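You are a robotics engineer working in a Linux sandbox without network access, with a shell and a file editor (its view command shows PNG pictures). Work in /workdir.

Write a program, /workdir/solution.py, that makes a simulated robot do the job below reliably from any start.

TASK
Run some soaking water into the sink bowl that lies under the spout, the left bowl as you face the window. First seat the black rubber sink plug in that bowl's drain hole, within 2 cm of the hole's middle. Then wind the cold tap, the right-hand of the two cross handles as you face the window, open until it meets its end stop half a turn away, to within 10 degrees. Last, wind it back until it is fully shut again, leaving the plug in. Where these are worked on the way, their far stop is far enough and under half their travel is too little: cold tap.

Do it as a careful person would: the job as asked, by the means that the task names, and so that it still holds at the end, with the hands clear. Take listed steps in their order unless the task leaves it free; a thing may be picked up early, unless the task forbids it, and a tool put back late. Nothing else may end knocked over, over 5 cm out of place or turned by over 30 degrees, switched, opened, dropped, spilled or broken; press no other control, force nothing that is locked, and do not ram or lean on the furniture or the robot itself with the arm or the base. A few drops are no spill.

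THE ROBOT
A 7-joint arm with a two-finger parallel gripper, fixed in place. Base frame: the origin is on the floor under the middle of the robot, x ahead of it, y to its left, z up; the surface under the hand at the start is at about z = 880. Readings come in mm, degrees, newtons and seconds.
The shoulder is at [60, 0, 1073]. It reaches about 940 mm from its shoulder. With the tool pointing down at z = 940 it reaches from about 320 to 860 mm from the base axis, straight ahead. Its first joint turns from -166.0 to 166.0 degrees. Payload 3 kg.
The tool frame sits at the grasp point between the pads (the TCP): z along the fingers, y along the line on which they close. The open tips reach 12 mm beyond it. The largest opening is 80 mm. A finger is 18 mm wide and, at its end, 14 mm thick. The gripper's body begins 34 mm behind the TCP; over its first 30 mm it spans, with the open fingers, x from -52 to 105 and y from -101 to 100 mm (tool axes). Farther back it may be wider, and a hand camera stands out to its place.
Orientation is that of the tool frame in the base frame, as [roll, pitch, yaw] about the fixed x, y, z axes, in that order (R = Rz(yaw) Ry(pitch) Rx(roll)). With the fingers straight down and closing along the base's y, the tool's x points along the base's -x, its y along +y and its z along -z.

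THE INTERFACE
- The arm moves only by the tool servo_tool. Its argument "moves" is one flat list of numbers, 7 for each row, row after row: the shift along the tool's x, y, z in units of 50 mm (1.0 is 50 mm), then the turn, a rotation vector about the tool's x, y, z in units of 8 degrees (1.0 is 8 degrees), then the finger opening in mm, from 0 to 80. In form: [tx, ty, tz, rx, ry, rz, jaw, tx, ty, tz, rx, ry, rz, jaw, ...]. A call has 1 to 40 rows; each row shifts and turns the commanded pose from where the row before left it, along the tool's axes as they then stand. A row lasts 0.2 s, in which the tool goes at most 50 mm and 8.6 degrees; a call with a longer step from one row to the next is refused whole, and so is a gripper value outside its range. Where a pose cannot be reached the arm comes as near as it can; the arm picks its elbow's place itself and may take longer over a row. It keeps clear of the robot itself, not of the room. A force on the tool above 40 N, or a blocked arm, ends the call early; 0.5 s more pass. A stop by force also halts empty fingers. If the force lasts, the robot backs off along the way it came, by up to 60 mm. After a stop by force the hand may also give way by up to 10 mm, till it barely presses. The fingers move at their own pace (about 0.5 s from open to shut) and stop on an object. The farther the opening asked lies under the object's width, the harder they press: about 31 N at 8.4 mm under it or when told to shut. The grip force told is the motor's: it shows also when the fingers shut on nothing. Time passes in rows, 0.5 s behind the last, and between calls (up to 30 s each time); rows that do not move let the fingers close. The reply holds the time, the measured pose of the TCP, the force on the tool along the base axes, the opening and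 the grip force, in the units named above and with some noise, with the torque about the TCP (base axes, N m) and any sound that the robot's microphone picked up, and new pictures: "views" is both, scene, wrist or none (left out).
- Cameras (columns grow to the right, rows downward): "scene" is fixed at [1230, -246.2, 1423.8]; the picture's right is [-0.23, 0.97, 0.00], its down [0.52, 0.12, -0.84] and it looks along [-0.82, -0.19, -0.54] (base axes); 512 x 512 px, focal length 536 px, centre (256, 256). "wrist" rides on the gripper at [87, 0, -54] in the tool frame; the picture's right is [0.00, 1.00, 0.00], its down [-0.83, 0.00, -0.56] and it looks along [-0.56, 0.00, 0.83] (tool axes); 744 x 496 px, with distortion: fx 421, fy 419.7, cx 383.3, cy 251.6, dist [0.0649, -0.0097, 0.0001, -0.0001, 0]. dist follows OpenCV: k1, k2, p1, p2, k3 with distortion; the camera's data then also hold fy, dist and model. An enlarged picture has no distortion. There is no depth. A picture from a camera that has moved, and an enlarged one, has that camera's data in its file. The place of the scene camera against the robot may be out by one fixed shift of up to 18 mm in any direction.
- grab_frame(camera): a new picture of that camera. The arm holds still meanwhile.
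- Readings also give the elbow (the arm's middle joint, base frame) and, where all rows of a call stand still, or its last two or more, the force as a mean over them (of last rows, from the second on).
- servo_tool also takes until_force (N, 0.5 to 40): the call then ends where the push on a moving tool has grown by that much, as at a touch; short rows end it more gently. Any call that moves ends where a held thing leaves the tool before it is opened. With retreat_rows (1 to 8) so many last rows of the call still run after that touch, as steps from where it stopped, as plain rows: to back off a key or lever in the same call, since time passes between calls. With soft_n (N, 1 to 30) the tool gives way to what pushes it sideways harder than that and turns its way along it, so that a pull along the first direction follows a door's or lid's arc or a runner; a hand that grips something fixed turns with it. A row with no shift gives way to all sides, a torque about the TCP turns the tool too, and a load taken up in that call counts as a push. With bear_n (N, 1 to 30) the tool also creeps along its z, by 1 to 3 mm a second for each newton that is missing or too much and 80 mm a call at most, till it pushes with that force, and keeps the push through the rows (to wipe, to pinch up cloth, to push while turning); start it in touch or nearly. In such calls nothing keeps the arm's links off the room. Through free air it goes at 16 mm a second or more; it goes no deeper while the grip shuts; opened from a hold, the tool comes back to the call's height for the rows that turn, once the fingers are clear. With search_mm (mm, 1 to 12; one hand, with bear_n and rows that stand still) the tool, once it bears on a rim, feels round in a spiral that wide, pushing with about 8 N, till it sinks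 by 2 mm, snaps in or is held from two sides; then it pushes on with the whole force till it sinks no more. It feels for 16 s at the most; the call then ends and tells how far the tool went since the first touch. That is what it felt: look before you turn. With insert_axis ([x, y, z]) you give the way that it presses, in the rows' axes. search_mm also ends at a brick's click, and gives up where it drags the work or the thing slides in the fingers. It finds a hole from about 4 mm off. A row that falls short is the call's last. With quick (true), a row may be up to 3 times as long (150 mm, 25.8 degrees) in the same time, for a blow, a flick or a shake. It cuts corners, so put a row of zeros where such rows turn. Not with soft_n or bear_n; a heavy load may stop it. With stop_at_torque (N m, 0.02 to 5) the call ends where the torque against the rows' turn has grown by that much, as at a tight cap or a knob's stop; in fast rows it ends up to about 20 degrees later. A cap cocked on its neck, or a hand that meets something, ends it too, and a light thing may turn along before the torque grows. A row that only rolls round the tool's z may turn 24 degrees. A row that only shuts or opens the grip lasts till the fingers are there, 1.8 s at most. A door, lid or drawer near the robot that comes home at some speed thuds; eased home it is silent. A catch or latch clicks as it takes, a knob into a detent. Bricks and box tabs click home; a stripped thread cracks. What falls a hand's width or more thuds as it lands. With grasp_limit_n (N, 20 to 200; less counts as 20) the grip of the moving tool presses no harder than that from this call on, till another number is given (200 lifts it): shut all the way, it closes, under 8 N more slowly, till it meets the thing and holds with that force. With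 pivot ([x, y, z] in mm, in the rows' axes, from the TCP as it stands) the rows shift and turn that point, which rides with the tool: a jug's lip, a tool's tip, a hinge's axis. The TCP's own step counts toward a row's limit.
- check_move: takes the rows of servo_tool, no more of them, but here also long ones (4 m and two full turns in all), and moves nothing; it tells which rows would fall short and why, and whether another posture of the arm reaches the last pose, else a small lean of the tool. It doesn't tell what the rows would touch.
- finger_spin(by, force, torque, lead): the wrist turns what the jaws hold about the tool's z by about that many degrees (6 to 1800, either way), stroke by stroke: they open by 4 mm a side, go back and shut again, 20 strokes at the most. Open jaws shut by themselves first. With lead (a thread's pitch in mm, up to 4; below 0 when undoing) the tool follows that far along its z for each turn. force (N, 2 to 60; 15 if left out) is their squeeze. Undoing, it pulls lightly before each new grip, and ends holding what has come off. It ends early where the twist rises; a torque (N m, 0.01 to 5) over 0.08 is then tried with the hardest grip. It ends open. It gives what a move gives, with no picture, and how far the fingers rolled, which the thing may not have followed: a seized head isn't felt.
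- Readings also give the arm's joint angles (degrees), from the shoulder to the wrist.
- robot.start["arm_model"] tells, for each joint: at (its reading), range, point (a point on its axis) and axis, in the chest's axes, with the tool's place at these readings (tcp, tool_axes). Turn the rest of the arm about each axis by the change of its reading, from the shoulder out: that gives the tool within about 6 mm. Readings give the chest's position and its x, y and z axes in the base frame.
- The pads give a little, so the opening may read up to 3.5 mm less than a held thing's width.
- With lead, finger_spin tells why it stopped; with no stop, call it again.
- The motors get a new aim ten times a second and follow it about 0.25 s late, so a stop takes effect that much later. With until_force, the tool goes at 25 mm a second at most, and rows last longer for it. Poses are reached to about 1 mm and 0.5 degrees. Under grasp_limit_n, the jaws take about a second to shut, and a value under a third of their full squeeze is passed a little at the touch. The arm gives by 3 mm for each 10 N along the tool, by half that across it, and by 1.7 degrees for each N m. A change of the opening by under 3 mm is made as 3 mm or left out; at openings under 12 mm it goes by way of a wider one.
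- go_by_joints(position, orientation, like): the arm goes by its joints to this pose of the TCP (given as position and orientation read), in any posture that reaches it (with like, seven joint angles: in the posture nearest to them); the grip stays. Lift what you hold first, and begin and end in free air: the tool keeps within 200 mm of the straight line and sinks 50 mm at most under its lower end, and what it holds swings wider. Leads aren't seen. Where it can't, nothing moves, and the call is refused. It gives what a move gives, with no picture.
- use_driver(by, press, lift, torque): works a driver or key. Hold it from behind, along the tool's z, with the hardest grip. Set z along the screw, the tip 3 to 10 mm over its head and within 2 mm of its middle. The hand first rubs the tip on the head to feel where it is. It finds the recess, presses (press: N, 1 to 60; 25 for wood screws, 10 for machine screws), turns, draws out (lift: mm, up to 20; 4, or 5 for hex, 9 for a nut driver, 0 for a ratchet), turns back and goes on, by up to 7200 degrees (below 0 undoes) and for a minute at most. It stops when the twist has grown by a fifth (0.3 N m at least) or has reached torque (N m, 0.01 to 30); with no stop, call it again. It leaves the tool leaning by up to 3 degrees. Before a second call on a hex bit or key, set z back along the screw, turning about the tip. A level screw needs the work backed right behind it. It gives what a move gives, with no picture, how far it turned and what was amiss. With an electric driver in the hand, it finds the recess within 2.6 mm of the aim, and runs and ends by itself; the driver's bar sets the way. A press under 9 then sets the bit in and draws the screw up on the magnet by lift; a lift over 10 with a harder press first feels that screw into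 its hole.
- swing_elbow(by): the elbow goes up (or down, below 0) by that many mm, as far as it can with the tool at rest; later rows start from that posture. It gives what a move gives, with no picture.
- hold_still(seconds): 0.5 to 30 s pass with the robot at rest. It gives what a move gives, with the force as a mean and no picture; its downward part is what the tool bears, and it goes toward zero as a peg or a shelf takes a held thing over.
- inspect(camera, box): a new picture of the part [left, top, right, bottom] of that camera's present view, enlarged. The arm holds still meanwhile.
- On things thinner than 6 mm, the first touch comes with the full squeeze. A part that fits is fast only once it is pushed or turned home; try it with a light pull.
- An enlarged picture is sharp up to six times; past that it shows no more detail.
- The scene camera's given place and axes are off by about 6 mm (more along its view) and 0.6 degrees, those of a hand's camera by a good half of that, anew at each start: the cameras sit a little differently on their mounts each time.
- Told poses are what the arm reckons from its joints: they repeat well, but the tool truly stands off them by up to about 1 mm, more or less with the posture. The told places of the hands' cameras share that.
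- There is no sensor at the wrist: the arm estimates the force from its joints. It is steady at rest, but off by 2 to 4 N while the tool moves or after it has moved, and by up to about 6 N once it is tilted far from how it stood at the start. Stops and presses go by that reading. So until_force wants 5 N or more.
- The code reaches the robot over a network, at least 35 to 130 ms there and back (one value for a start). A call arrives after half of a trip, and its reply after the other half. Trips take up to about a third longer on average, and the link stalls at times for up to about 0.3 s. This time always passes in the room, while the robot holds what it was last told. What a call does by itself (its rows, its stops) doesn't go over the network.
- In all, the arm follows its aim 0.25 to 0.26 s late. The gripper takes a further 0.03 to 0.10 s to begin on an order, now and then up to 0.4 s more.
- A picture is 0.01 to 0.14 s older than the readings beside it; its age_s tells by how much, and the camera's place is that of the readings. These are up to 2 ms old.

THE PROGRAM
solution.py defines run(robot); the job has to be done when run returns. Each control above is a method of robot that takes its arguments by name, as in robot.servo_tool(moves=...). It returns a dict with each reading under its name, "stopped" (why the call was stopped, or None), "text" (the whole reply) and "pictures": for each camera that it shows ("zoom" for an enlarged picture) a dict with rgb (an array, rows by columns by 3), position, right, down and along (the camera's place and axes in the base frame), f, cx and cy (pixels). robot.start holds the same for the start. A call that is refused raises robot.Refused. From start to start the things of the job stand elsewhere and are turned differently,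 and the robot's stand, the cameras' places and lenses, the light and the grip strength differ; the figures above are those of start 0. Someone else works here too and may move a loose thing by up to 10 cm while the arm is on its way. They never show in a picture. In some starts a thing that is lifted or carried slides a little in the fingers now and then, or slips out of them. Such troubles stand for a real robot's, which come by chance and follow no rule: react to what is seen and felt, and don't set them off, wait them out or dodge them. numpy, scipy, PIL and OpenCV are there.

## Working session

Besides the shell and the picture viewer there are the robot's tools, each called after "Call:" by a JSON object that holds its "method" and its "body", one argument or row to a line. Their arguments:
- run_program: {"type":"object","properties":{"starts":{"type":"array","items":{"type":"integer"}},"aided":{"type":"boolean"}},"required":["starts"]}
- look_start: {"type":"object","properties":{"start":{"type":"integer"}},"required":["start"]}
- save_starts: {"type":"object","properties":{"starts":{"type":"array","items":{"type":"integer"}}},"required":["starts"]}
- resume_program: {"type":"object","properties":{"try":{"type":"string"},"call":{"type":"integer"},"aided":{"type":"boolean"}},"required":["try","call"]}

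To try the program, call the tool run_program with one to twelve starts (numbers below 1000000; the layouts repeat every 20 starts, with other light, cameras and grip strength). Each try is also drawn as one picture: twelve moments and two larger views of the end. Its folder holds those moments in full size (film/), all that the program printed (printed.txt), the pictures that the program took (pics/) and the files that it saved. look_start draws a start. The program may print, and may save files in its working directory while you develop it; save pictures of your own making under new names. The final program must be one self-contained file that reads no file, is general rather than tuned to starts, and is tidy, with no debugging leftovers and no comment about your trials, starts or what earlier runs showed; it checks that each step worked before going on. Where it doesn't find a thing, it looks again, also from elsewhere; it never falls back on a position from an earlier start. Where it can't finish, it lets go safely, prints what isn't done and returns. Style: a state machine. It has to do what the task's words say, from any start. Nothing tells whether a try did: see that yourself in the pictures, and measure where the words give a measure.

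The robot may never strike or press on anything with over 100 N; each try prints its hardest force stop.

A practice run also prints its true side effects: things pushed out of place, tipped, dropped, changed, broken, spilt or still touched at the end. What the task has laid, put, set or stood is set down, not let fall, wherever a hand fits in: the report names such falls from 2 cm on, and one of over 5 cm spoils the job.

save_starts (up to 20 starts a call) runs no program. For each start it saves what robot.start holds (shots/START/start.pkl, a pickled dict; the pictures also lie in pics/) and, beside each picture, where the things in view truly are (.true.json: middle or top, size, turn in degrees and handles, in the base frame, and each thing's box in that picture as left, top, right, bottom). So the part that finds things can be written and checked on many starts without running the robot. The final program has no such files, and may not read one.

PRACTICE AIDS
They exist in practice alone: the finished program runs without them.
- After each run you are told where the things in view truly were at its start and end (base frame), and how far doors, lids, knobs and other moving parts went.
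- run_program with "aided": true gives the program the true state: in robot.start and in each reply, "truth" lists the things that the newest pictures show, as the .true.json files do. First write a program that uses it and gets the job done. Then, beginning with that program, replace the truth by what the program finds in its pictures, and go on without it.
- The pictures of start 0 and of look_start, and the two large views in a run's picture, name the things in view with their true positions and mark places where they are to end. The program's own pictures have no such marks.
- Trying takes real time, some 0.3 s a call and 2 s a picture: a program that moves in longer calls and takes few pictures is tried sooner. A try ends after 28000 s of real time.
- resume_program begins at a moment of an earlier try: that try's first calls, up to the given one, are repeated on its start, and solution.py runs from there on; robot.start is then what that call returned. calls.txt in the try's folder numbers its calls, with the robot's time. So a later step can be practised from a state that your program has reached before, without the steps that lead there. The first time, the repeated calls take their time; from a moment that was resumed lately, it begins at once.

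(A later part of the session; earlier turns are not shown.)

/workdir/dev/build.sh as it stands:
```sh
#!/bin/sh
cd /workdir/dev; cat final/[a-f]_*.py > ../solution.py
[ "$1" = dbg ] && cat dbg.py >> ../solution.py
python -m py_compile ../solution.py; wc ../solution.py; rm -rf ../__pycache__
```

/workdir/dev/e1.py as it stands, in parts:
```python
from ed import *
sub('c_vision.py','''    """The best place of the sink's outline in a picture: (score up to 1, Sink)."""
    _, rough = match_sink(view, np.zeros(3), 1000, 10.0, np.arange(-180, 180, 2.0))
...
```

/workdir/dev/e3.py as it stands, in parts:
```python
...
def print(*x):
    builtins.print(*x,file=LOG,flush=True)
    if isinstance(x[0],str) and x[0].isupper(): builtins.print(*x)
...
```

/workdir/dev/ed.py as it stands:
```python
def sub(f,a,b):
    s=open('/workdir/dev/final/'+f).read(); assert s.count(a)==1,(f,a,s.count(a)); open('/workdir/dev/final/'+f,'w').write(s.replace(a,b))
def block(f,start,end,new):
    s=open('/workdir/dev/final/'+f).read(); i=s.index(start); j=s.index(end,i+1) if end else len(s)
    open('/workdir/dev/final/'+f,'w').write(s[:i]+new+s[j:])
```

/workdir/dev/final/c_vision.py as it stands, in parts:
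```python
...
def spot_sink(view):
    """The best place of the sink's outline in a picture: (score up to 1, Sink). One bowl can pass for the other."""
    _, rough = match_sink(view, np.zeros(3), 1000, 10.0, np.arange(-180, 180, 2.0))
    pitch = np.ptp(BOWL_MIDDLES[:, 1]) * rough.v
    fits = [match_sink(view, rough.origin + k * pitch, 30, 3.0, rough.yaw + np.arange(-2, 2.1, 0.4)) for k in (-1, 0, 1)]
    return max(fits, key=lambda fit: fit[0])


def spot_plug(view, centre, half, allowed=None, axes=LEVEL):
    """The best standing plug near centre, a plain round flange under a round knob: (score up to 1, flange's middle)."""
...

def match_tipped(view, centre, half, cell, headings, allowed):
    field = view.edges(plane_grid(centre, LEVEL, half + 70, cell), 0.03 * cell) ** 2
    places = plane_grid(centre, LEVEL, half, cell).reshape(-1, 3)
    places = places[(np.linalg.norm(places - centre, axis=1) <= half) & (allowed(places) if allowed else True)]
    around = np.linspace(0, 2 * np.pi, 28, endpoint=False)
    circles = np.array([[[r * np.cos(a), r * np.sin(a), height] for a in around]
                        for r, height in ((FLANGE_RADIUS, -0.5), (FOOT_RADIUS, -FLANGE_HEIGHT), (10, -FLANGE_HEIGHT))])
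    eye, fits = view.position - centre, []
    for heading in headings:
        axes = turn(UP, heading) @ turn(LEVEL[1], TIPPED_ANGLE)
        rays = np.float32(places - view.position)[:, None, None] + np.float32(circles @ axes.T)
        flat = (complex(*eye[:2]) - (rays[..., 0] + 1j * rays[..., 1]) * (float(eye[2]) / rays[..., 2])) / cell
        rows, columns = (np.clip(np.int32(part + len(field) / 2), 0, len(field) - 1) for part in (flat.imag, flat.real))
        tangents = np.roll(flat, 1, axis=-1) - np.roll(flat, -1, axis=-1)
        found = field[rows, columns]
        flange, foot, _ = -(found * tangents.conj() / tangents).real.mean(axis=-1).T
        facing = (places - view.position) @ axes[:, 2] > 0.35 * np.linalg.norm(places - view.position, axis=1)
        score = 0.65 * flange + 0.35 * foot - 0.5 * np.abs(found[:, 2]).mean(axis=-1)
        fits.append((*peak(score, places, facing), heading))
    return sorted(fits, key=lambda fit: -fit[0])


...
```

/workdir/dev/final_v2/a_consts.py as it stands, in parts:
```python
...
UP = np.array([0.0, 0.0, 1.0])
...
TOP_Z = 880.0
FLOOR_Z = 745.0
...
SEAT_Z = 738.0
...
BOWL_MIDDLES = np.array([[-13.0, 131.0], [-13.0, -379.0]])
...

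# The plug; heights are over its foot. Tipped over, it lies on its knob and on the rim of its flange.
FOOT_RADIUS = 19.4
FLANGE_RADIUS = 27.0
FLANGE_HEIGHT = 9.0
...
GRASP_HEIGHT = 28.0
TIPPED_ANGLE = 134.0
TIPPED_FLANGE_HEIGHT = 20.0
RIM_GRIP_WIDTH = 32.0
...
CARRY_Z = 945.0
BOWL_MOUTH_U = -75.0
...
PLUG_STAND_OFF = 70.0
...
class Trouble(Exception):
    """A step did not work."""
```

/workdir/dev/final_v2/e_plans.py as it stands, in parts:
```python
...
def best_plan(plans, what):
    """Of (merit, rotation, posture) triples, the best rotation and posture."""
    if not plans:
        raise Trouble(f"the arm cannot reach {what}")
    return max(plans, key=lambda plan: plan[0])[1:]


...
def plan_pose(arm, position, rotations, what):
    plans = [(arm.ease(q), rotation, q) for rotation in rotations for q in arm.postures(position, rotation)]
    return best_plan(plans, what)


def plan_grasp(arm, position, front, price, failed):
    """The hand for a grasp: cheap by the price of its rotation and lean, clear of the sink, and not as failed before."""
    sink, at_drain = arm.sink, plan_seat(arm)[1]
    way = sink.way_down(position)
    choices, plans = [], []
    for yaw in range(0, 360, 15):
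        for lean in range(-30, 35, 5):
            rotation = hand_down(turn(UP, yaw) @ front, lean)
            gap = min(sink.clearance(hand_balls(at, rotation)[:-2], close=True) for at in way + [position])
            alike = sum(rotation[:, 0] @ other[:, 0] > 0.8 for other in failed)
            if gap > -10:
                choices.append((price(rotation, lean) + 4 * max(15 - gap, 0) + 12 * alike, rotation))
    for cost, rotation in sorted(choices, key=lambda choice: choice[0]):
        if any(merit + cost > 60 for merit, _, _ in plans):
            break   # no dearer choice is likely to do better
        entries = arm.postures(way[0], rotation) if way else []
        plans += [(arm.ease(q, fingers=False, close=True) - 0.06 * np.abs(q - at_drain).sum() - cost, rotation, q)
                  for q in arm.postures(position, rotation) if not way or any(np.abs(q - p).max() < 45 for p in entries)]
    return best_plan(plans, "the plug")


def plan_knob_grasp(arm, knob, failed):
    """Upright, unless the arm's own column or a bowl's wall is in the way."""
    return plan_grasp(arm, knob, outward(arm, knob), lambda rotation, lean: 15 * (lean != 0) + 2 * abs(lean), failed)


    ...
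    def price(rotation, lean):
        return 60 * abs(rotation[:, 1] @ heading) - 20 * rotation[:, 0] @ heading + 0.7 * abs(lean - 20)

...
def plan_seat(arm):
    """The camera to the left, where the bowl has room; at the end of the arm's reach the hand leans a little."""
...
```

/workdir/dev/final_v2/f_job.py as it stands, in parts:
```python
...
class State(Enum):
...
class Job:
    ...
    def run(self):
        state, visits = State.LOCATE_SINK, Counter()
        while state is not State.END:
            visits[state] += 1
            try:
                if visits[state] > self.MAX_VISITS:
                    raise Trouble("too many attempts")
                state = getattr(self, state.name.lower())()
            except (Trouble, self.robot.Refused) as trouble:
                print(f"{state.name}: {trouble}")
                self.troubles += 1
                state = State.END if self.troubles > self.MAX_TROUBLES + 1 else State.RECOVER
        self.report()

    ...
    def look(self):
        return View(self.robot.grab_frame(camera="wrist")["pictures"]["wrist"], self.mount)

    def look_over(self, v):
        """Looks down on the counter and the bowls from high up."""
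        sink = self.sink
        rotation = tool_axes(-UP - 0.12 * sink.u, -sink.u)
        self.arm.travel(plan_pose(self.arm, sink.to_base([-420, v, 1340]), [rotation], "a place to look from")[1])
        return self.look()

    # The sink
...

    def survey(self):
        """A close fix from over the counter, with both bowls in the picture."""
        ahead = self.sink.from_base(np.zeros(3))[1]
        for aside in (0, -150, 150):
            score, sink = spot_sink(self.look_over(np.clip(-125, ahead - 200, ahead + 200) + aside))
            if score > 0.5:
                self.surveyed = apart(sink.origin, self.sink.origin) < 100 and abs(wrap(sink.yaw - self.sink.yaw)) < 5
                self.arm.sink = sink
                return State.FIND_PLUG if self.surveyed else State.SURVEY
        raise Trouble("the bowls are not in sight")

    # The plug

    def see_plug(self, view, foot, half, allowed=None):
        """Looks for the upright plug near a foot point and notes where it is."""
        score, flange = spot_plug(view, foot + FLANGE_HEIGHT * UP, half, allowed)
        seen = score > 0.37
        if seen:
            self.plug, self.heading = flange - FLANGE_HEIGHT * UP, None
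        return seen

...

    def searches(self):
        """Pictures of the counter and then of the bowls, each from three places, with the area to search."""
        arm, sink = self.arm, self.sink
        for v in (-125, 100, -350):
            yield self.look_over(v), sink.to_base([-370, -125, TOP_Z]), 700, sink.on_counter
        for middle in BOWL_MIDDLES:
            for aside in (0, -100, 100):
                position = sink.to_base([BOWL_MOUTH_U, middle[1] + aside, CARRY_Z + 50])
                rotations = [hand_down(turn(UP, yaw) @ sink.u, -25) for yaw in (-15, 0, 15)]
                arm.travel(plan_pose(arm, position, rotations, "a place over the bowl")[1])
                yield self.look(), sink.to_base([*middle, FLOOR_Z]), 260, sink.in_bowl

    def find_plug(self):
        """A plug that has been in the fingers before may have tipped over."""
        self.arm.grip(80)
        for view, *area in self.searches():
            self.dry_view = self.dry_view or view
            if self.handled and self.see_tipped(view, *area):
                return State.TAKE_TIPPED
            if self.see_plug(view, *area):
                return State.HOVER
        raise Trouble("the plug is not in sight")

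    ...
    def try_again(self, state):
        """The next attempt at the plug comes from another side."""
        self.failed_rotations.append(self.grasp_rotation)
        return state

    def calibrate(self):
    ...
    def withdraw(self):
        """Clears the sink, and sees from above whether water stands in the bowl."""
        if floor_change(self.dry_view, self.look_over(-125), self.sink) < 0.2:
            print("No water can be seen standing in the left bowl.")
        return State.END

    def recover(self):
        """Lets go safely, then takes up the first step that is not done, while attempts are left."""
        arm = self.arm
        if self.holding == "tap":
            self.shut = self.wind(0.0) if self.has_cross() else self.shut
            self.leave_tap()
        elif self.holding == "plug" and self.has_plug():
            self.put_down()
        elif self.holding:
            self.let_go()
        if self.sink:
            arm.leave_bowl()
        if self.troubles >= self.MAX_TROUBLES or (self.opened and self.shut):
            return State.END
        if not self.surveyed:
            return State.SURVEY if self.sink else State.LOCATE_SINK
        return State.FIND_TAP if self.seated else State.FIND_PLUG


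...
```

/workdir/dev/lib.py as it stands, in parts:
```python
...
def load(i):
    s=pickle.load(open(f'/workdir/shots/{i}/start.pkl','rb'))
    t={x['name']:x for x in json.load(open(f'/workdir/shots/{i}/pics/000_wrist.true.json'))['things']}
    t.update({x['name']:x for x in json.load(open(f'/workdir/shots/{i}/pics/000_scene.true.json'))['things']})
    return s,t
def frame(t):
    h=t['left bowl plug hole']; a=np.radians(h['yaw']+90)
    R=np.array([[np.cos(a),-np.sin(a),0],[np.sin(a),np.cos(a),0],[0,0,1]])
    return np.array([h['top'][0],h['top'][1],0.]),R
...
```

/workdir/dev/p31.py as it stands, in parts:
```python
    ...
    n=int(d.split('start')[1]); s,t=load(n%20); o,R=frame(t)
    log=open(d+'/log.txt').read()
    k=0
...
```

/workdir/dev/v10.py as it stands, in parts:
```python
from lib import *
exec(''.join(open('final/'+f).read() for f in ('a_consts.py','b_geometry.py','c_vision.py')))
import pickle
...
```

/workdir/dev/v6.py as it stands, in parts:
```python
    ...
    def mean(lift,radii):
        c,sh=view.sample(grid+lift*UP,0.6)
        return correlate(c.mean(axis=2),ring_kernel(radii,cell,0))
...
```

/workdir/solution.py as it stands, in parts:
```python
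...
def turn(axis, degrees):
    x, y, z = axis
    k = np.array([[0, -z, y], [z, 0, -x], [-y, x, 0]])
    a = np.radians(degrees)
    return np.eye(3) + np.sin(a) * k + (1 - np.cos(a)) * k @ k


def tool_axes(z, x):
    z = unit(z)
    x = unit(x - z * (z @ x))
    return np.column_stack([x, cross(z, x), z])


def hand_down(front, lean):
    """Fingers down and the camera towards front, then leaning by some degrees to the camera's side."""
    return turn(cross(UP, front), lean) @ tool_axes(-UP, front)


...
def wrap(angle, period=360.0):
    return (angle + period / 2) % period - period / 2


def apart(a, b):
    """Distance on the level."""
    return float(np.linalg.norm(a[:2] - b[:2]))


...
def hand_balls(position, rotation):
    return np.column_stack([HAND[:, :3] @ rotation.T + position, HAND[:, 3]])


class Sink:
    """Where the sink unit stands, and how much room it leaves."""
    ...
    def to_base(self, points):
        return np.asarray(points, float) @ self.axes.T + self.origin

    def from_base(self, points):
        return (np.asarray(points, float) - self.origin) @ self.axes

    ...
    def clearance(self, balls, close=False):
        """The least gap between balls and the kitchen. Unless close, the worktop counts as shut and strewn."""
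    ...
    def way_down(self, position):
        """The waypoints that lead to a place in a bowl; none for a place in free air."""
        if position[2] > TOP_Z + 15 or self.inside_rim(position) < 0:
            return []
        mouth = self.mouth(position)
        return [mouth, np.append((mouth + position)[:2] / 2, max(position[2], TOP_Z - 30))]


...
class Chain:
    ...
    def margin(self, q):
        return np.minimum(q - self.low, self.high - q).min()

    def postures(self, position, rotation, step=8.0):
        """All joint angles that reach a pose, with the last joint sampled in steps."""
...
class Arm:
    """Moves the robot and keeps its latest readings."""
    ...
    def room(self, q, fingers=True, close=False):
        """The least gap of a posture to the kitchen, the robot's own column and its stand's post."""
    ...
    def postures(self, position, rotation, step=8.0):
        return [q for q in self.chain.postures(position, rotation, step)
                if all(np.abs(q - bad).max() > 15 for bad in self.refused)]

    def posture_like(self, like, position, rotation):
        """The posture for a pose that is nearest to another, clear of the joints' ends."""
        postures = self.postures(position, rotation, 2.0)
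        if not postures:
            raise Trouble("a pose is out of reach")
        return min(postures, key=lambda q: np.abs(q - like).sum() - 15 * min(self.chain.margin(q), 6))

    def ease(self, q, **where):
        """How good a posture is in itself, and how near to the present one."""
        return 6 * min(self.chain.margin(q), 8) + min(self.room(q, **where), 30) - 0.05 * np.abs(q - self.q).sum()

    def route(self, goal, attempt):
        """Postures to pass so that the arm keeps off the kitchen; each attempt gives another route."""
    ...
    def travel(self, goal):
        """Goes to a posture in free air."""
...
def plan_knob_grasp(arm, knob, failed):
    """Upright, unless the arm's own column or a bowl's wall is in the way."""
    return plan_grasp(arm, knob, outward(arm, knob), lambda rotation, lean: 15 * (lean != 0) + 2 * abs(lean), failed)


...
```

```bash
cd /workdir/dev; cat > e2.py <<'EOF'
from ed import *
sub('a_consts.py','''# The plug; heights are over its foot. Tipped over, it lies on its knob and on the rim of its flange.
''','''# The plug; heights are over its foot. Half in the drain it leans; tipped over, it lies on its knob and its flange's rim.
''')
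sub('a_consts.py','TIPPED_ANGLE = 134.0\n','LEANING_ANGLE = 14.0\nTIPPED_ANGLE = 134.0\n')
sub('c_vision.py','''def match_tipped(''','''def spot_leaning(view, drain):
    """Like spot_plug, for a plug that leans on the collar of this drain."""
    planes = [turn(turn(UP, side)[:, 0], LEANING_ANGLE) for side in range(0, 360, 30)]
    return max((spot_plug(view, drain + FLANGE_HEIGHT * UP, 25, None, axes) for axes in planes), key=lambda fit: fit[0])


def match_tipped(''')
sub('f_job.py','''        """Looks for the upright plug near a foot point and notes where it is."""
        score, flange = spot_plug(view, foot + FLANGE_HEIGHT * UP, half, allowed)
        seen = score > 0.37
''','''        """Looks for the standing plug near a foot point and notes where it is."""
        score, flange = spot_plug(view, foot + FLANGE_HEIGHT * UP, half, allowed)
        if score <= 0.37 and foot[2] < TOP_Z and apart(foot, self.sink.origin) < half:
            score, flange = spot_leaning(view, self.sink.to_base([0, 0, SEAT_Z]))
        seen = score > 0.37
''')
sub('f_job.py','''                if visits[state] > self.MAX_VISITS:
                    raise''','''                if visits[state] > self.MAX_VISITS:
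                    self.troubles = max(self.troubles, self.MAX_TROUBLES)
                    raise''')
sub('f_job.py','''    def look_over(self, v):
        """Looks down on the counter and the bowls from high up."""
        sink = self.sink
        rotation = tool_axes(-UP - 0.12 * sink.u, -sink.u)
        self.arm.travel(plan_pose(self.arm, sink.to_base([-420, v, 1340]), [rotation], "a place to look from")[1])
        return self.look()
''','''    def look_over(self, aside):
        """Looks down on the counter and the bowls from high up: from between the bowls, or so far to the left of it."""
        sink = self.sink
        ahead = sink.from_base(np.zeros(3))[1]
        position = sink.to_base([-420, np.clip(BOWL_MIDDLES[:, 1].mean(), ahead - 200, ahead + 200) + aside, 1340])
        rotation = tool_axes(-UP - 0.12 * sink.u, -sink.u)
        self.arm.travel(plan_pose(self.arm, position, [rotation], "a place to look from")[1])
        return self.look()
''')
block('f_job.py','    def survey(self):','    # The plug\n','''    def survey(self):
        """A close fix from over the counter, with both bowls in the picture; one far from the last fix is taken again."""
        fits = []
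        for aside in (0, -200, 200):
            fits.append(spot_sink(self.look_over(aside)))
            score, sink = max(fits, key=lambda fit: fit[0])
            if score > 0.6:
                break
        if score < 0.5:
            raise Trouble("the bowls are not in sight")
        self.surveyed = apart(sink.origin, self.sink.origin) < 100 and abs(wrap(sink.yaw - self.sink.yaw)) < 5
        self.arm.sink = sink
        return State.FIND_PLUG if self.surveyed else State.SURVEY

''')
block('f_job.py','    def searches(self):','    def find_plug','''    def searches(self):
        """Pictures of the counter and then of the bowls, each from up to three places, with the area to search."""
        arm, sink = self.arm, self.sink
        for aside in (0, 200, -200):
            yield self.look_over(aside), sink.to_base([-370, -125, TOP_Z]), 700, sink.on_counter
        rotations = [hand_down(turn(UP, yaw) @ sink.u, -25) for yaw in (-15, 0, 15)]
        for middle in BOWL_MIDDLES:
            for aside in (0, -100, 100):
                position = sink.to_base([BOWL_MOUTH_U, middle[1] + aside, CARRY_Z + 50])
                if any(arm.postures(position, rotation) for rotation in rotations):
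                    arm.travel(plan_pose(arm, position, rotations, "a place over the bowl")[1])
                    yield self.look(), sink.to_base([*middle, FLOOR_Z]), 260, sink.in_bowl

''')
sub('f_job.py','self.look_over(-125), self.sink','self.look_over(0), self.sink')
sub('f_job.py','''        self.failed_rotations.append(self.grasp_rotation)
        return state
''','''        if self.grasp_rotation is not None:
            self.failed_rotations.append(self.grasp_rotation)
        return state
''')
sub('f_job.py','return State.FIND_TAP if self.seated else State.FIND_PLUG','return State.FIND_TAP if self.seated else self.try_again(State.FIND_PLUG)')
block('e_plans.py','def plan_grasp(','def plan_knob_grasp','''def plan_grasp(arm, position, front, price, failed):
    """The hand for a grasp: cheap by the price of its rotation and lean, clear of the sink, and not as failed before."""
    sink, at_drain = arm.sink, plan_seat(arm)[1]
    choices, plans = [], []
    for yaw in range(0, 360, 15):
        for lean in range(-30, 35, 5):
            rotation = hand_down(turn(UP, yaw) @ front, lean)
            over = position - PLUG_STAND_OFF * rotation[:, 2]
            way = sink.way_down(over) + [over]
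            gap = min(sink.clearance(hand_balls(at, rotation)[:-2], close=True) for at in way + [position])
            alike = sum(rotation[:, 0] @ other[:, 0] > 0.8 for other in failed)
            if gap > -10:
                choices.append((price(rotation, lean) + 4 * max(15 - gap, 0) + 12 * alike, rotation, way[0]))
    for cost, rotation, entry in sorted(choices, key=lambda choice: choice[0]):
        if any(merit + cost > 60 for merit, _, _ in plans):
            break   # no dearer choice is likely to do better
        entries = arm.postures(entry, rotation)
        plans += [(arm.ease(q, fingers=False, close=True) - 0.06 * np.abs(q - at_drain).sum() - cost, rotation, q)
                  for q in arm.postures(position, rotation) if any(np.abs(q - p).max() < 45 for p in entries)]
    return best_plan(plans, "the plug")


''')
EOF
python e2.py; ./build.sh; cat > p32.py <<'EOF'
import sys,time; sys.path.insert(0,'/workdir')
from lib import *
import solution as S
np.set_printoptions(precision=0,suppress=True,linewidth=200)
class R: pass
for i in range(20):
    s,t=load(i); r=R(); r.start=s; arm=S.Arm(r); o,Rm=frame(t); sk=arm.sink=S.Sink(o[0],o[1],np.degrees(np.arctan2(Rm[1,0],Rm[0,0])))
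    p=np.array(t['sink plug']['centre'],float) if 'sink plug' in t else None
    ahead=sk.from_base(np.zeros(3))
    res=[]
    for aside in (0,-200,200):
        pos=sk.to_base([-420,np.clip(-124,ahead[1]-200,ahead[1]+200)+aside,1340])
        res.append(len(arm.postures(pos,S.tool_axes(-S.UP-0.12*sk.u,-sk.u))))
    print(i,'base',ahead,'plug',None if p is None else (sk.from_base(p),round(np.hypot(*p[:2]))),res)
EOF
python p32.py
```

```text
 1227  7094 56938 ../solution.py
0 base [-776. -262.    0.] plug (array([-320., -270.,  895.]), 456) [49, 52, 34]
1 base [-726. -212.    0.] plug (array([-382.,    6.,  895.]), 407) [58, 47, 38]
2 base [-726. -262.    0.] plug (array([-299., -144.,  895.]), 443) [58, 53, 33]
3 base [-726. -262.    0.] plug (array([-303., -407.,  895.]), 448) [56, 59, 37]
4 base [-726. -212.    0.] plug (array([-346.,  -99.,  895.]), 396) [58, 47, 38]
5 base [-726. -312.    0.] plug (array([-461., -131.,  895.]), 321) [59, 56, 30]
6 base [-726. -112.    0.] plug (array([-407., -228.,  895.]), 339) [56, 56, 59]
7 base [-776. -162.    0.] plug (array([-298.,  113.,  895.]), 551) [58, 42, 42]
8 base [-776.  -62.    0.] plug (array([-486., -160.,  895.]), 306) [55, 37, 54]
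9 base [-726. -162.    0.] plug (array([-322., -198.,  895.]), 406) [58, 58, 45]
10 base [-776. -212.    0.] plug (array([-292.,  104.,  895.]), 578) [58, 48, 38]
11 base [-726. -112.    0.] plug (array([-421., -235.,  895.]), 329) [56, 56, 59]
12 base [-826.  -13.    0.] plug (array([-494., -148.,  895.]), 359) [43, 31, 40]
13 base [-776. -262.    0.] plug (array([-379.,   24.,  895.]), 489) [44, 42, 29]
14 base [-726. -262.    0.] plug (array([-443., -163.,  895.]), 300) [56, 59, 37]
15 base [-726. -112.    0.] plug (array([-297., -404.,  895.]), 519) [56, 56, 59]
16 base [-726. -112.    0.] plug (array([-391., -372.,  895.]), 424) [56, 56, 59]
17 base [-726. -262.    0.] plug (array([-349.,  -33.,  895.]), 442) [56, 59, 37]
18 base [-726. -162.    0.] plug (array([-302., -298.,  895.]), 445) [58, 58, 45]
19 base [-726.  -12.    0.] plug (array([-375., -301.,  895.]), 455) [57, 34, 58]
```

```bash
cd /workdir/dev; cat > p33.py <<'EOF'
import sys,time; sys.path.insert(0,'/workdir')
from lib import *
import solution as S
np.set_printoptions(precision=0,suppress=True,linewidth=200)
class R: pass
i=int(sys.argv[1])
s,t=load(i); r=R(); r.start=s; arm=S.Arm(r); o,Rm=frame(t); sk=arm.sink=S.Sink(o[0],o[1],np.degrees(np.arctan2(Rm[1,0],Rm[0,0])))
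b=sk.from_base(np.zeros(3))
pos=sk.to_base([-420,np.clip(-124,b[1]-200,b[1]+200),1340]); q0=S.plan_pose(arm,pos,[S.tool_axes(-S.UP-0.12*sk.u,-sk.u)],'')[1]
for u in (-510,-480,-450,-420):
  for dv in (-220,-150,-90,-40,0,40,90,150,220):
    arm.q=q0.copy()
    k=sk.to_base([u,b[1]+dv,908]); t0=time.time()
    try:
        rot,q=S.plan_knob_grasp(arm,k,[]); dt=time.time()-t0
        h=arm.posture_like(q,k-70*rot[:,2],rot); c=h; jump=0
        for d in range(60,-1,-10):
            n=arm.posture_like(c,k-d*rot[:,2],rot); jump=max(jump,np.abs(n-c).max()); c=n
        rt=arm.route(h,0)
        print(u,dv,'r',int(np.hypot(*k[:2])),'lean',round(np.degrees(np.arccos(-rot[2,2]))),'q',q,'h',h,'margin %.0f %.0f'%(arm.chain.margin(q),arm.chain.margin(h)),'room %.0f %.0f'%(arm.room(q,False,True),arm.room(h)),'jump %.0f'%jump,len(rt),'%.1fs'%dt)
    except S.Trouble as e: print(u,dv,'r',int(np.hypot(*k[:2])),'FAIL',e)
EOF
python p33.py 5 > o5.txt & python p33.py 6 > o6.txt; wait; cut -c1-170 o5.txt; grep -c FAIL o6.txt; grep FAIL o6.txt
```

```text
-510 -220 r 308 lean 10 q [ 11. -74. -76. 166. -66.  86.  35.] h [ 12. -74. -63. 160. -54.  92.  34.] margin 8 14 room 58 61 jump 2 1 7.0s
-510 -150 r 262 lean 25 q [ 17. -64. -73. 166. -49.  87.  43.] h [ 20. -64. -64. 158. -40.  93.  42.] margin 8 16 room 47 55 jump 1 1 8.0s
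-510 -90 r 234 lean 30 q [ 44. -86. -77. 168. -60. 114.  35.] h [ 51. -80. -67. 160. -48. 113.  36.] margin 6 14 room 28 51 jump 2 1 8.8s
-510 -40 r 219 lean 25 q [-65. -98.  81. 173.  60. 111. 115.] h [-74. -93.  68. 165.  46. 110. 114.] margin 1 5 room 17 50 jump 3 2 8.7s
-510 0 r 216 lean 30 q [ 69. -87. -76. 172. -59. 115.  35.] h [ 79. -84. -65. 163. -47. 115.  38.] margin 2 11 room 4 32 jump 2 1 9.6s
-510 40 r 219 lean 30 q [ 84. -87. -76. 171. -59. 114.  35.] h [ 94. -84. -66. 162. -47. 115.  38.] margin 3 12 room 9 37 jump 2 1 8.5s
-510 90 r 234 lean 30 q [-77.  86. 103. 168. -60. 114.  35.] h [-69.  80. 113. 160. -48. 113.  36.] margin 6 14 room 28 51 jump 2 2 8.4s
-510 150 r 262 lean 30 q [ 31. -23.  15. 167.   6.  66.  -5.] h [ 27. -26.  17. 158.   6.  77.  -6.] margin 7 16 room 43 51 jump 2 1 7.7s
-510 220 r 308 lean 20 q [ 32. -23.  20. 166.  19.  56.  11.] h [ 31. -28.  17. 158.  16.  68.  12.] margin 8 16 room 51 57 jump 2 1 7.5s
-480 -220 r 330 lean 0 q [ 14. -93. -80. 168. -81.  95.  67.] h [ 15. -88. -65. 164. -65.  95.  66.] margin 6 10 room 59 62 jump 2 1 3.6s
-480 -150 r 288 lean 15 q [ 25. -84. -77. 167. -65.  96.  51.] h [ 28. -80. -65. 160. -52.  99.  50.] margin 7 14 room 55 59 jump 2 1 8.5s
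-480 -90 r 261 lean 25 q [ 38. -81. -78. 166. -57. 100.  51.] h [ 44. -80. -68. 158. -47. 105.  52.] margin 8 16 room 38 55 jump 2 1 8.8s
-480 -40 r 249 lean 30 q [ 52. -79. -79. 166. -53. 101.  51.] h [ 59. -78. -70. 157. -44. 106.  52.] margin 8 17 room 30 51 jump 2 1 8.6s
-480 0 r 246 lean 30 q [ 69. -82. -78. 166. -56. 107.  43.] h [ 77. -79. -69. 158. -46. 110.  44.] margin 8 16 room 28 51 jump 2 1 8.2s
-480 40 r 249 lean 30 q [ 76. -79. -79. 166. -53. 101.  51.] h [ 83. -78. -70. 157. -44. 106.  52.] margin 8 17 room 30 51 jump 2 1 8.1s
-480 90 r 261 lean 25 q [ 90. -81. -78. 166. -57. 100.  51.] h [ 96. -80. -68. 158. -47. 105.  52.] margin 8 16 room 38 55 jump 2 1 8.7s
-480 150 r 288 lean 25 q [ 26. -23.  15. 167.   6.  61.  -5.] h [ 23. -27.  16. 158.   6.  73.  -6.] margin 7 16 room 47 55 jump 2 1 9.2s
-480 220 r 330 lean 0 q [-66.  93. 100. 168. -81.  95.  67.] h [-65.  88. 115. 164. -65.  95.  66.] margin 6 10 room 59 62 jump 2 2 5.3s
-450 -220 r 352 lean 0 q [ 15. -61. -75. 166. -68.  66.  91.] h [ 15. -71. -62. 163. -58.  79.  90.] margin 8 11 room 59 62 jump 3 1 0.9s
-450 -150 r 314 lean 10 q [ 30. -84. -78. 166. -69.  93.  51.] h [ 32. -81. -65. 160. -56.  96.  50.] margin 8 14 room 58 61 jump 2 1 6.3s
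-450 -90 r 290 lean 20 q [ 38. -64. -73. 166. -52.  83.  43.] h [ 40. -65. -63. 159. -43.  90.  42.] margin 8 15 room 51 57 jump 1 1 7.8s
-450 -40 r 278 lean 20 q [ 58. -91. -78. 166. -65. 108.  43.] h [ 65. -87. -67. 159. -53. 110.  44.] margin 8 12 room 46 57 jump 4 1 7.7s
-450 0 r 276 lean 25 q [ 61. -64. -73. 166. -49.  87.  43.] h [ 64. -64. -64. 158. -40.  93.  42.] margin 8 16 room 47 55 jump 1 1 7.7s
-450 40 r 278 lean 30 q [ 19. -22.  -9. 167.  -3.  65.   3.] h [ 22. -25. -12. 157.  -4.  77.   4.] margin 7 17 room 43 51 jump 2 1 7.9s
-450 90 r 290 lean 30 q [  6. -21.  10. 166.  16.  64.  11.] h [  5. -24.   8. 157.  12.  76.  12.] margin 8 17 room 43 51 jump 2 1 8.9s
-450 150 r 314 lean 20 q [ 22. -22.  14. 166.   6.  56.  -5.] h [ 20. -27.  15. 158.   7.  69.  -6.] margin 8 16 room 51 57 jump 2 1 7.3s
-450 220 r 352 lean 0 q [-74.  61. 105. 166. -68.  66.  91.] h [-74.  71. 118. 163. -58.  79.  90.] margin 8 11 room 59 62 jump 3 2 2.8s
-420 -220 r 376 lean 0 q [  9. -34. -61. 165. -46.  43. 107.] h [  8. -49. -53. 161. -43.  61. 108.] margin 9 11 room 59 62 jump 3 1 1.1s
-420 -150 r 340 lean 0 q [ 33. -93. -80. 168. -81.  95.  67.] h [ 34. -88. -65. 164. -65.  95.  66.] margin 6 10 room 59 62 jump 2 1 4.3s
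-420 -90 r 318 lean 10 q [ 45. -84. -78. 166. -69.  93.  51.] h [ 47. -81. -65. 161. -56.  96.  50.] margin 8 13 room 58 61 jump 2 1 9.2s
-420 -40 r 308 lean 15 q [ 56. -72. -74. 166. -62.  88.  35.] h [ 58. -72. -63. 160. -50.  94.  34.] margin 8 14 room 55 59 jump 2 1 9.1s
-420 0 r 306 lean 25 q [  5. -22.  -9. 166.   2.  60.  11.] h [  6. -25. -11. 157.   1.  72.  12.] margin 8 17 room 47 55 jump 2 1 9.0s
-420 40 r 308 lean 25 q [ 15. -21. -10. 165.   2.  60.  11.] h [ 16. -25. -11. 157.   1.  72.  12.] margin 9 17 room 47 55 jump 2 1 9.0s
-420 90 r 318 lean 20 q [ 28. -22.  -9. 166.  -4.  56.   3.] h [ 30. -27. -10. 158.  -4.  68.   4.] margin 8 16 room 51 57 jump 2 1 9.3s
-420 150 r 340 lean 0 q [ 95. -93. -80. 168. -81.  95.  67.] h [ 97. -88. -65. 164. -65.  95.  66.] margin 6 10 room 59 62 jump 2 1 6.2s
-420 220 r 376 lean 0 q [ 18. -22.  28. 168.  19.  33. 107.] h [ 19. -34.  25. 164.  19.  49. 106.] margin 6 10 room 53 33 jump 2 1 1.0s
0
```

```bash
cd /workdir/dev; ./build.sh dbg; cat inj_seat.py >> ../solution.py; python -m py_compile ../solution.py; rm -rf ../__pycache__; awk '{print $NF}' o6.txt | sort -n | tail -1; grep -o 'jump [0-9]*' o6.txt | sort | uniq -c
```

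```text
 1271  7467 59832 ../solution.py
9.7s
      2 jump 1
     31 jump 2
      3 jump 3
```

Call:
{"method": "run_program", "body": {
  "starts": [65,70,71,64],
  "aided": true
}}

```text
start 65: the program ran to its end; ended at 130 s after 62 calls; force stops 0; side effects: none; picture: runs/021_start65/film.png
truly, at the start (base frame, mm): sink plug middle [265.0, 181.0, 895.0], turned -30.0 degrees; left bowl plug hole top [726.0, 312.0, 738.0], turned -90.0 degrees; cold tap middle [826.0, 82.0, 1049.0], turned to 0.0 degrees (shut 0.0, open 180.0); swivel spout middle [828.0, 247.0, 1215.0], turned to 0.0 degrees (shut 0.0, open 104.0); hot tap middle [826.0, 258.0, 1036.0], turned to 0.0 degrees (shut 0.0, open 180.0)
truly, at the end (base frame, mm): sink plug middle [728.0, 312.0, 753.0], turned -64.0 degrees; left bowl plug hole top [726.0, 312.0, 738.0], turned -90.0 degrees; cold tap middle [826.0, 82.0, 1049.0], turned to 0.0 degrees (shut 0.0, open 180.0); hot tap middle [826.0, 258.0, 1036.0], turned to 0.0 degrees (shut 0.0, open 180.0); swivel spout middle [828.0, 247.0, 1215.0], turned to 0.0 degrees (shut 0.0, open 104.0)
truly, parts that move: cold tap turns from 0 (shut) to 180 (open) degrees: 0 at the start, 0 to 0 on the way, 0 at the end; swivel spout turns from 0 (shut) to 104 (open) degrees: 0 at the start, 0 to 0 on the way, 0 at the end; hot tap turns from 0 (shut) to 180 (open) degrees: 0 at the start, 0 to 0 on the way, 0 at the end
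Not done: the cold tap was not wound open to its stop.

start 70: the program ran to its end; ended at 115 s after 81 calls; force stops 0; side effects: none; picture: runs/021_start70/film.png
truly, at the start (base frame, mm): sink plug middle [566.0, -120.0, 895.0], turned 0.0 degrees; left bowl plug hole top [699.0, -399.0, 738.0], turned -135.0 degrees; cold tap middle [606.0, -632.0, 1049.0], turned to 0.0 degrees (shut 0.0, open 180.0); swivel spout middle [725.0, -517.0, 1215.0], turned to 0.0 degrees (shut 0.0, open 104.0)
truly, at the end (base frame, mm): sink plug middle [697.0, -399.0, 753.0], turned 10.0 degrees; left bowl plug hole top [699.0, -399.0, 738.0], turned -135.0 degrees; cold tap middle [606.0, -632.0, 1049.0], turned to 0.0 degrees (shut 0.0, open 180.0); hot tap middle [731.0, -507.0, 1036.0], turned to 0.0 degrees (shut 0.0, open 180.0); swivel spout middle [725.0, -517.0, 1215.0], turned to 0.0 degrees (shut 0.0, open 104.0)
truly, parts that move: cold tap turns from 0 (shut) to 180 (open) degrees: 0 at the start, 0 to 0 on the way, 0 at the end; swivel spout turns from 0 (shut) to 104 (open) degrees: 0 at the start, 0 to 0 on the way, 0 at the end; hot tap turns from 0 (shut) to 180 (open) degrees: 0 at the start, 0 to 0 on the way, 0 at the end
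Not done: the cold tap was not wound open to its stop.

start 71: the program ran to its end; ended at 99 s after 48 calls; force stops 0; side effects: none; picture: runs/021_start71/film.png
truly, at the start (base frame, mm): sink plug middle [305.0, -123.0, 895.0], turned -70.0 degrees; left bowl plug hole top [726.0, 112.0, 738.0], turned -90.0 degrees; cold tap middle [825.0, -118.0, 1049.0], turned to 0.0 degrees (shut 0.0, open 180.0)
truly, at the end (base frame, mm): sink plug middle [725.0, 113.0, 753.0], turned -126.0 degrees; left bowl plug hole top [726.0, 112.0, 738.0], turned -90.0 degrees; cold tap middle [825.0, -118.0, 1049.0], turned to 0.0 degrees (shut 0.0, open 180.0); hot tap middle [826.0, 58.0, 1036.0], turned to 0.0 degrees (shut 0.0, open 180.0); swivel spout middle [828.0, 47.0, 1215.0], turned to 0.0 degrees (shut 0.0, open 104.0)
truly, parts that move: cold tap turns from 0 (shut) to 180 (open) degrees: 0 at the start, 0 to 0 on the way, 0 at the end; hot tap turns from 0 (shut) to 180 (open) degrees: 0 at the start, 0 to 0 on the way, 0 at the end; swivel spout turns from 0 (shut) to 104 (open) degrees: 0 at the start, 0 to 0 on the way, 0 at the end
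Not done: the cold tap was not wound open to its stop.

start 64: the program ran to its end; ended at 109 s after 76 calls; force stops 0; side effects: none; picture: runs/021_start64/film.png
truly, at the start (base frame, mm): sink plug middle [113.0, -380.0, 895.0], turned -23.0 degrees; left bowl plug hole top [212.0, -726.0, 738.0], turned 180.0 degrees; cold tap middle [-18.0, -826.0, 1049.0], turned to 0.0 degrees (shut 0.0, open 180.0); swivel spout middle [146.0, -828.0, 1215.0], turned to 0.0 degrees (shut 0.0, open 104.0); hot tap middle [158.0, -826.0, 1036.0], turned to 0.0 degrees (shut 0.0, open 180.0)
truly, at the end (base frame, mm): sink plug middle [216.0, -727.0, 757.0], turned 17.0 degrees; left bowl plug hole top [212.0, -726.0, 738.0], turned 180.0 degrees; cold tap middle [-18.0, -826.0, 1049.0], turned to 0.0 degrees (shut 0.0, open 180.0); hot tap middle [158.0, -826.0, 1036.0], turned to 0.0 degrees (shut 0.0, open 180.0); swivel spout middle [146.0, -828.0, 1215.0], turned to 0.0 degrees (shut 0.0, open 104.0)
truly, parts that move: cold tap turns from 0 (shut) to 180 (open) degrees: 0 at the start, 0 to 0 on the way, 0 at the end; swivel spout turns from 0 (shut) to 104 (open) degrees: 0 at the start, 0 to 0 on the way, 0 at the end; hot tap turns from 0 (shut) to 180 (open) degrees: 0 at the start, 0 to 0 on the way, 0 at the end
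Not done: the cold tap was not wound open to its stop.
```

```bash
cd /workdir; sed -n '/INJECT/,$p' runs/021_start64/log.txt | cut -c1-190; echo; echo "final press heights in all logs:"; for f in runs/*/log.txt; do grep -B3 '^SEAT ->' $f | grep 'feel' | tail -1 | sed 's/.*feel *//; s/ T \[.*//' | awk -v f=${f#runs/} '{print f, $0}'; done | cut -c1-100 | sed 's/\/log.txt//' | awk '{gsub(/[\[\],]/," "); print $1,$2,$3,$4,$5,"Fz",$9}' | sort -k5 -n | awk 'NR<=6 || $5>767.2'
```

```text
INJECT seat off [12.  10.6  0. ]
    feel  True [  0.4   0.2 774.8] F [-0.8, -2.6, 0.8] T [0.1, -0.09, 0.07] w 12.0 34.1
    feel  True [ -0.2   5.4 774.8] F [-0.3, -1.4, 1.9] T [0.16, -0.12, 0.11] w 12.0 33.9
    feel  True [  1.   -5.3 774.5] F [1.7, -2.7, 1.3] T [0.13, 0.03, 0.03] w 12.0 33.9
    feel  True [ -0.1   0.  774.8] F [-0.5, -1.3, 0.9] T [0.08, -0.26, 0.22] w 12.0 33.7
    feel  True [  0.2  -1.1 774.4] F [-0.8, -1.0, 1.4] T [0.19, -0.29, 0.23] w 12.0 34.1
    grip 45 None [ -1.   -0.1 774.5] F [-0.3, -2.5, 0.4] T [0.11, -0.27, 0.02] w 45.1 0.1
SEAT -> CHECK_PLUG t 73.4 [  0.3   0.5 820.4] w 45.1 q [-76.  56.  -3.  70.   3.  54.  93.]
    TRUE plug [ 217. -732.  759.] [  6.9   3.6 759. ] 23 [-3.  3.  9.]
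    spot_plug 0.47 [ 211.  -729.9  747. ]
CHECK_PLUG -> HOVER t 73.4 [ 12.3  11.1 820.4] w 45.1 q [-76.  56.  -3.  70.   3.  54.  93.]
    plan_grasp [  0.    0.  -57.3] [-61.  63. -25.  71.  28.  52. 107.]
    via [-54.  30. -27.  92.  16.  52. 105.] 0
    TRUE plug [ 217. -732.  759.] [  6.9   3.6 759. ] 23 [-3.  3.  9.]
    spot_plug 0.48 [ 211.8 -729.1  747. ]
HOVER -> GRASP t 81.1 [  4.   -1.7 835.5] w 45.1 q [-57.  57. -30.  74.  30.  58. 106.]
    grip 45 None [  4.1  -2.3 835.5] F [-0.7, -1.6, 1.0] T [0.19, -0.08, 0.17] w 45.1 0.1
    TRUE plug [ 217. -732.  759.] [  6.9   3.6 759. ] 23 [-3.  3.  9.]
    spot_plug 0.37 [ 210.2 -728.3  747. ]
    spot_plug 0.29 [ 209.4 -723.5  747.4]
    spot_plug 0.23 [ 211.  -724.3  747.5]
    spot_plug 0.22 [ 208.7 -725.9  747.9]
    spot_plug 0.25 [ 208.7 -729.1  748.2]
    spot_plug 0.37 [ 209.5 -729.8  748.4]
    spot_plug 0.43 [ 210.3 -730.5  748.6]
    spot_plug 0.39 [ 211.8 -731.3  748.5]
    spot_plug 0.37 [ 213.3 -730.5  748.2]
    spot_plug 0.36 [ 212.5 -729.8  747.4]
    spot_plug 0.19 [ 216.5 -727.5  747.8]
    spot_plug 0.17 [ 193.2 -733.5  741.6]
    spot_plug 0.2 [ 211.  -723.5  747. ]
    feel  True [  4.7  -0.6 768.2] F [1.2, -3.3, 2.7] T [0.26, 0.06, 0.03] w 45.1 0.1
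    grip 0 None [  4.6  -0.3 770.3] F [0.3, -1.8, 2.8] T [-0.06, -0.12, -0.06] w 12.0 33.5
GRASP -> CARRY t 90.2 [  4.2  -0.1 807.3] w 11.8 q [-58.  59. -30.  73.  31.  56. 106.]
    via [-57.  29. -23.  92.  13.  51. 103.] 0
    TRUE plug [ 267. -649.  932.] [-76.1  53.6 932. ] 16 [-3.  1. 10.]
    spot_hole 0.65 [ 213.4 -725.1  740. ]
    trace_disc [ 213.3 -725.5  740. ] 22.6 0.73
CARRY -> SEAT t 95.2 [-75.9  50.9 944.9] w 11.8 q [-67.  30.  -6.  95.   4.  55.  97.]
    TRUE plug [ 216. -724.  837.] [ -1.5   2.7 837. ] 16 [-3.  1. 10.]
    spot_hole 0.69 [ 213.3 -725.5  740. ]
    trace_disc [ 213.1 -726.   740. ] 22.7 0.73
    feel  True [  0.3  -0.3 770.4] F [0.6, -0.4, 1.2] T [-0.2, -0.07, 0.13] w 11.8 34.2
    feel  False [  1.2   0.7 770.1] F [0.6, 6.8, 20.4] T [0.13, -0.08, 0.14] w 12.3 34.1
    grip 45 None [  1.1   0.6 770.1] F [1.5, -0.6, 1.0] T [-0.16, 0.12, -0.08] w 45.1 0.0
SEAT -> CHECK_PLUG t 108.7 [  0.   -0.4 820.9] w 45.1 q [-73.  53.  -6.  76.   7.  52.  90.]
    TRUE plug [ 216. -727.  757.] [  1.    2.9 757. ] 12 [-2.  0.  9.]
    spot_plug 0.63 [ 214.7 -726.8  747. ]
CHECK_PLUG -> FIND_TAP t 108.7 [  0.   -0.4 820.9] w 45.1 q [-73.  53.  -6.  76.   7.  52.  90.]

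final press heights in all logs:
011_start45 True 0.1 -0.4 763.3 Fz 4.7
012_start128 False 2. 0.4 764.1 Fz 13.7
012_start133 True 1.4 0.7 764.7 Fz 2.0
009_start113 False 0.8 0.2 764.9 Fz 18.3
010_start120 False 1.1 0.8 764.9 Fz 16.8
009_start124 False 1.3 -0.5 765.1 Fz 17.0
010_start119 True 0.9 0.1 767.6 Fz -0.4
011_start44 False 0.8 -0.6 767.8 Fz 21.2
017_start42 True 0.2 -0.4 768.8 Fz 6.3
021_start64 False 1.2 0.7 770.1 Fz 20.4
020_start63 True -0.1 0.9 770.5 Fz 2.1
021_start70 False 0.6 2.3 770.6 Fz 15.6
020_start71 False 3.1 1. 771.1 Fz 11.5
020_start64 False 1.5 1.7 772. Fz 20.2
```

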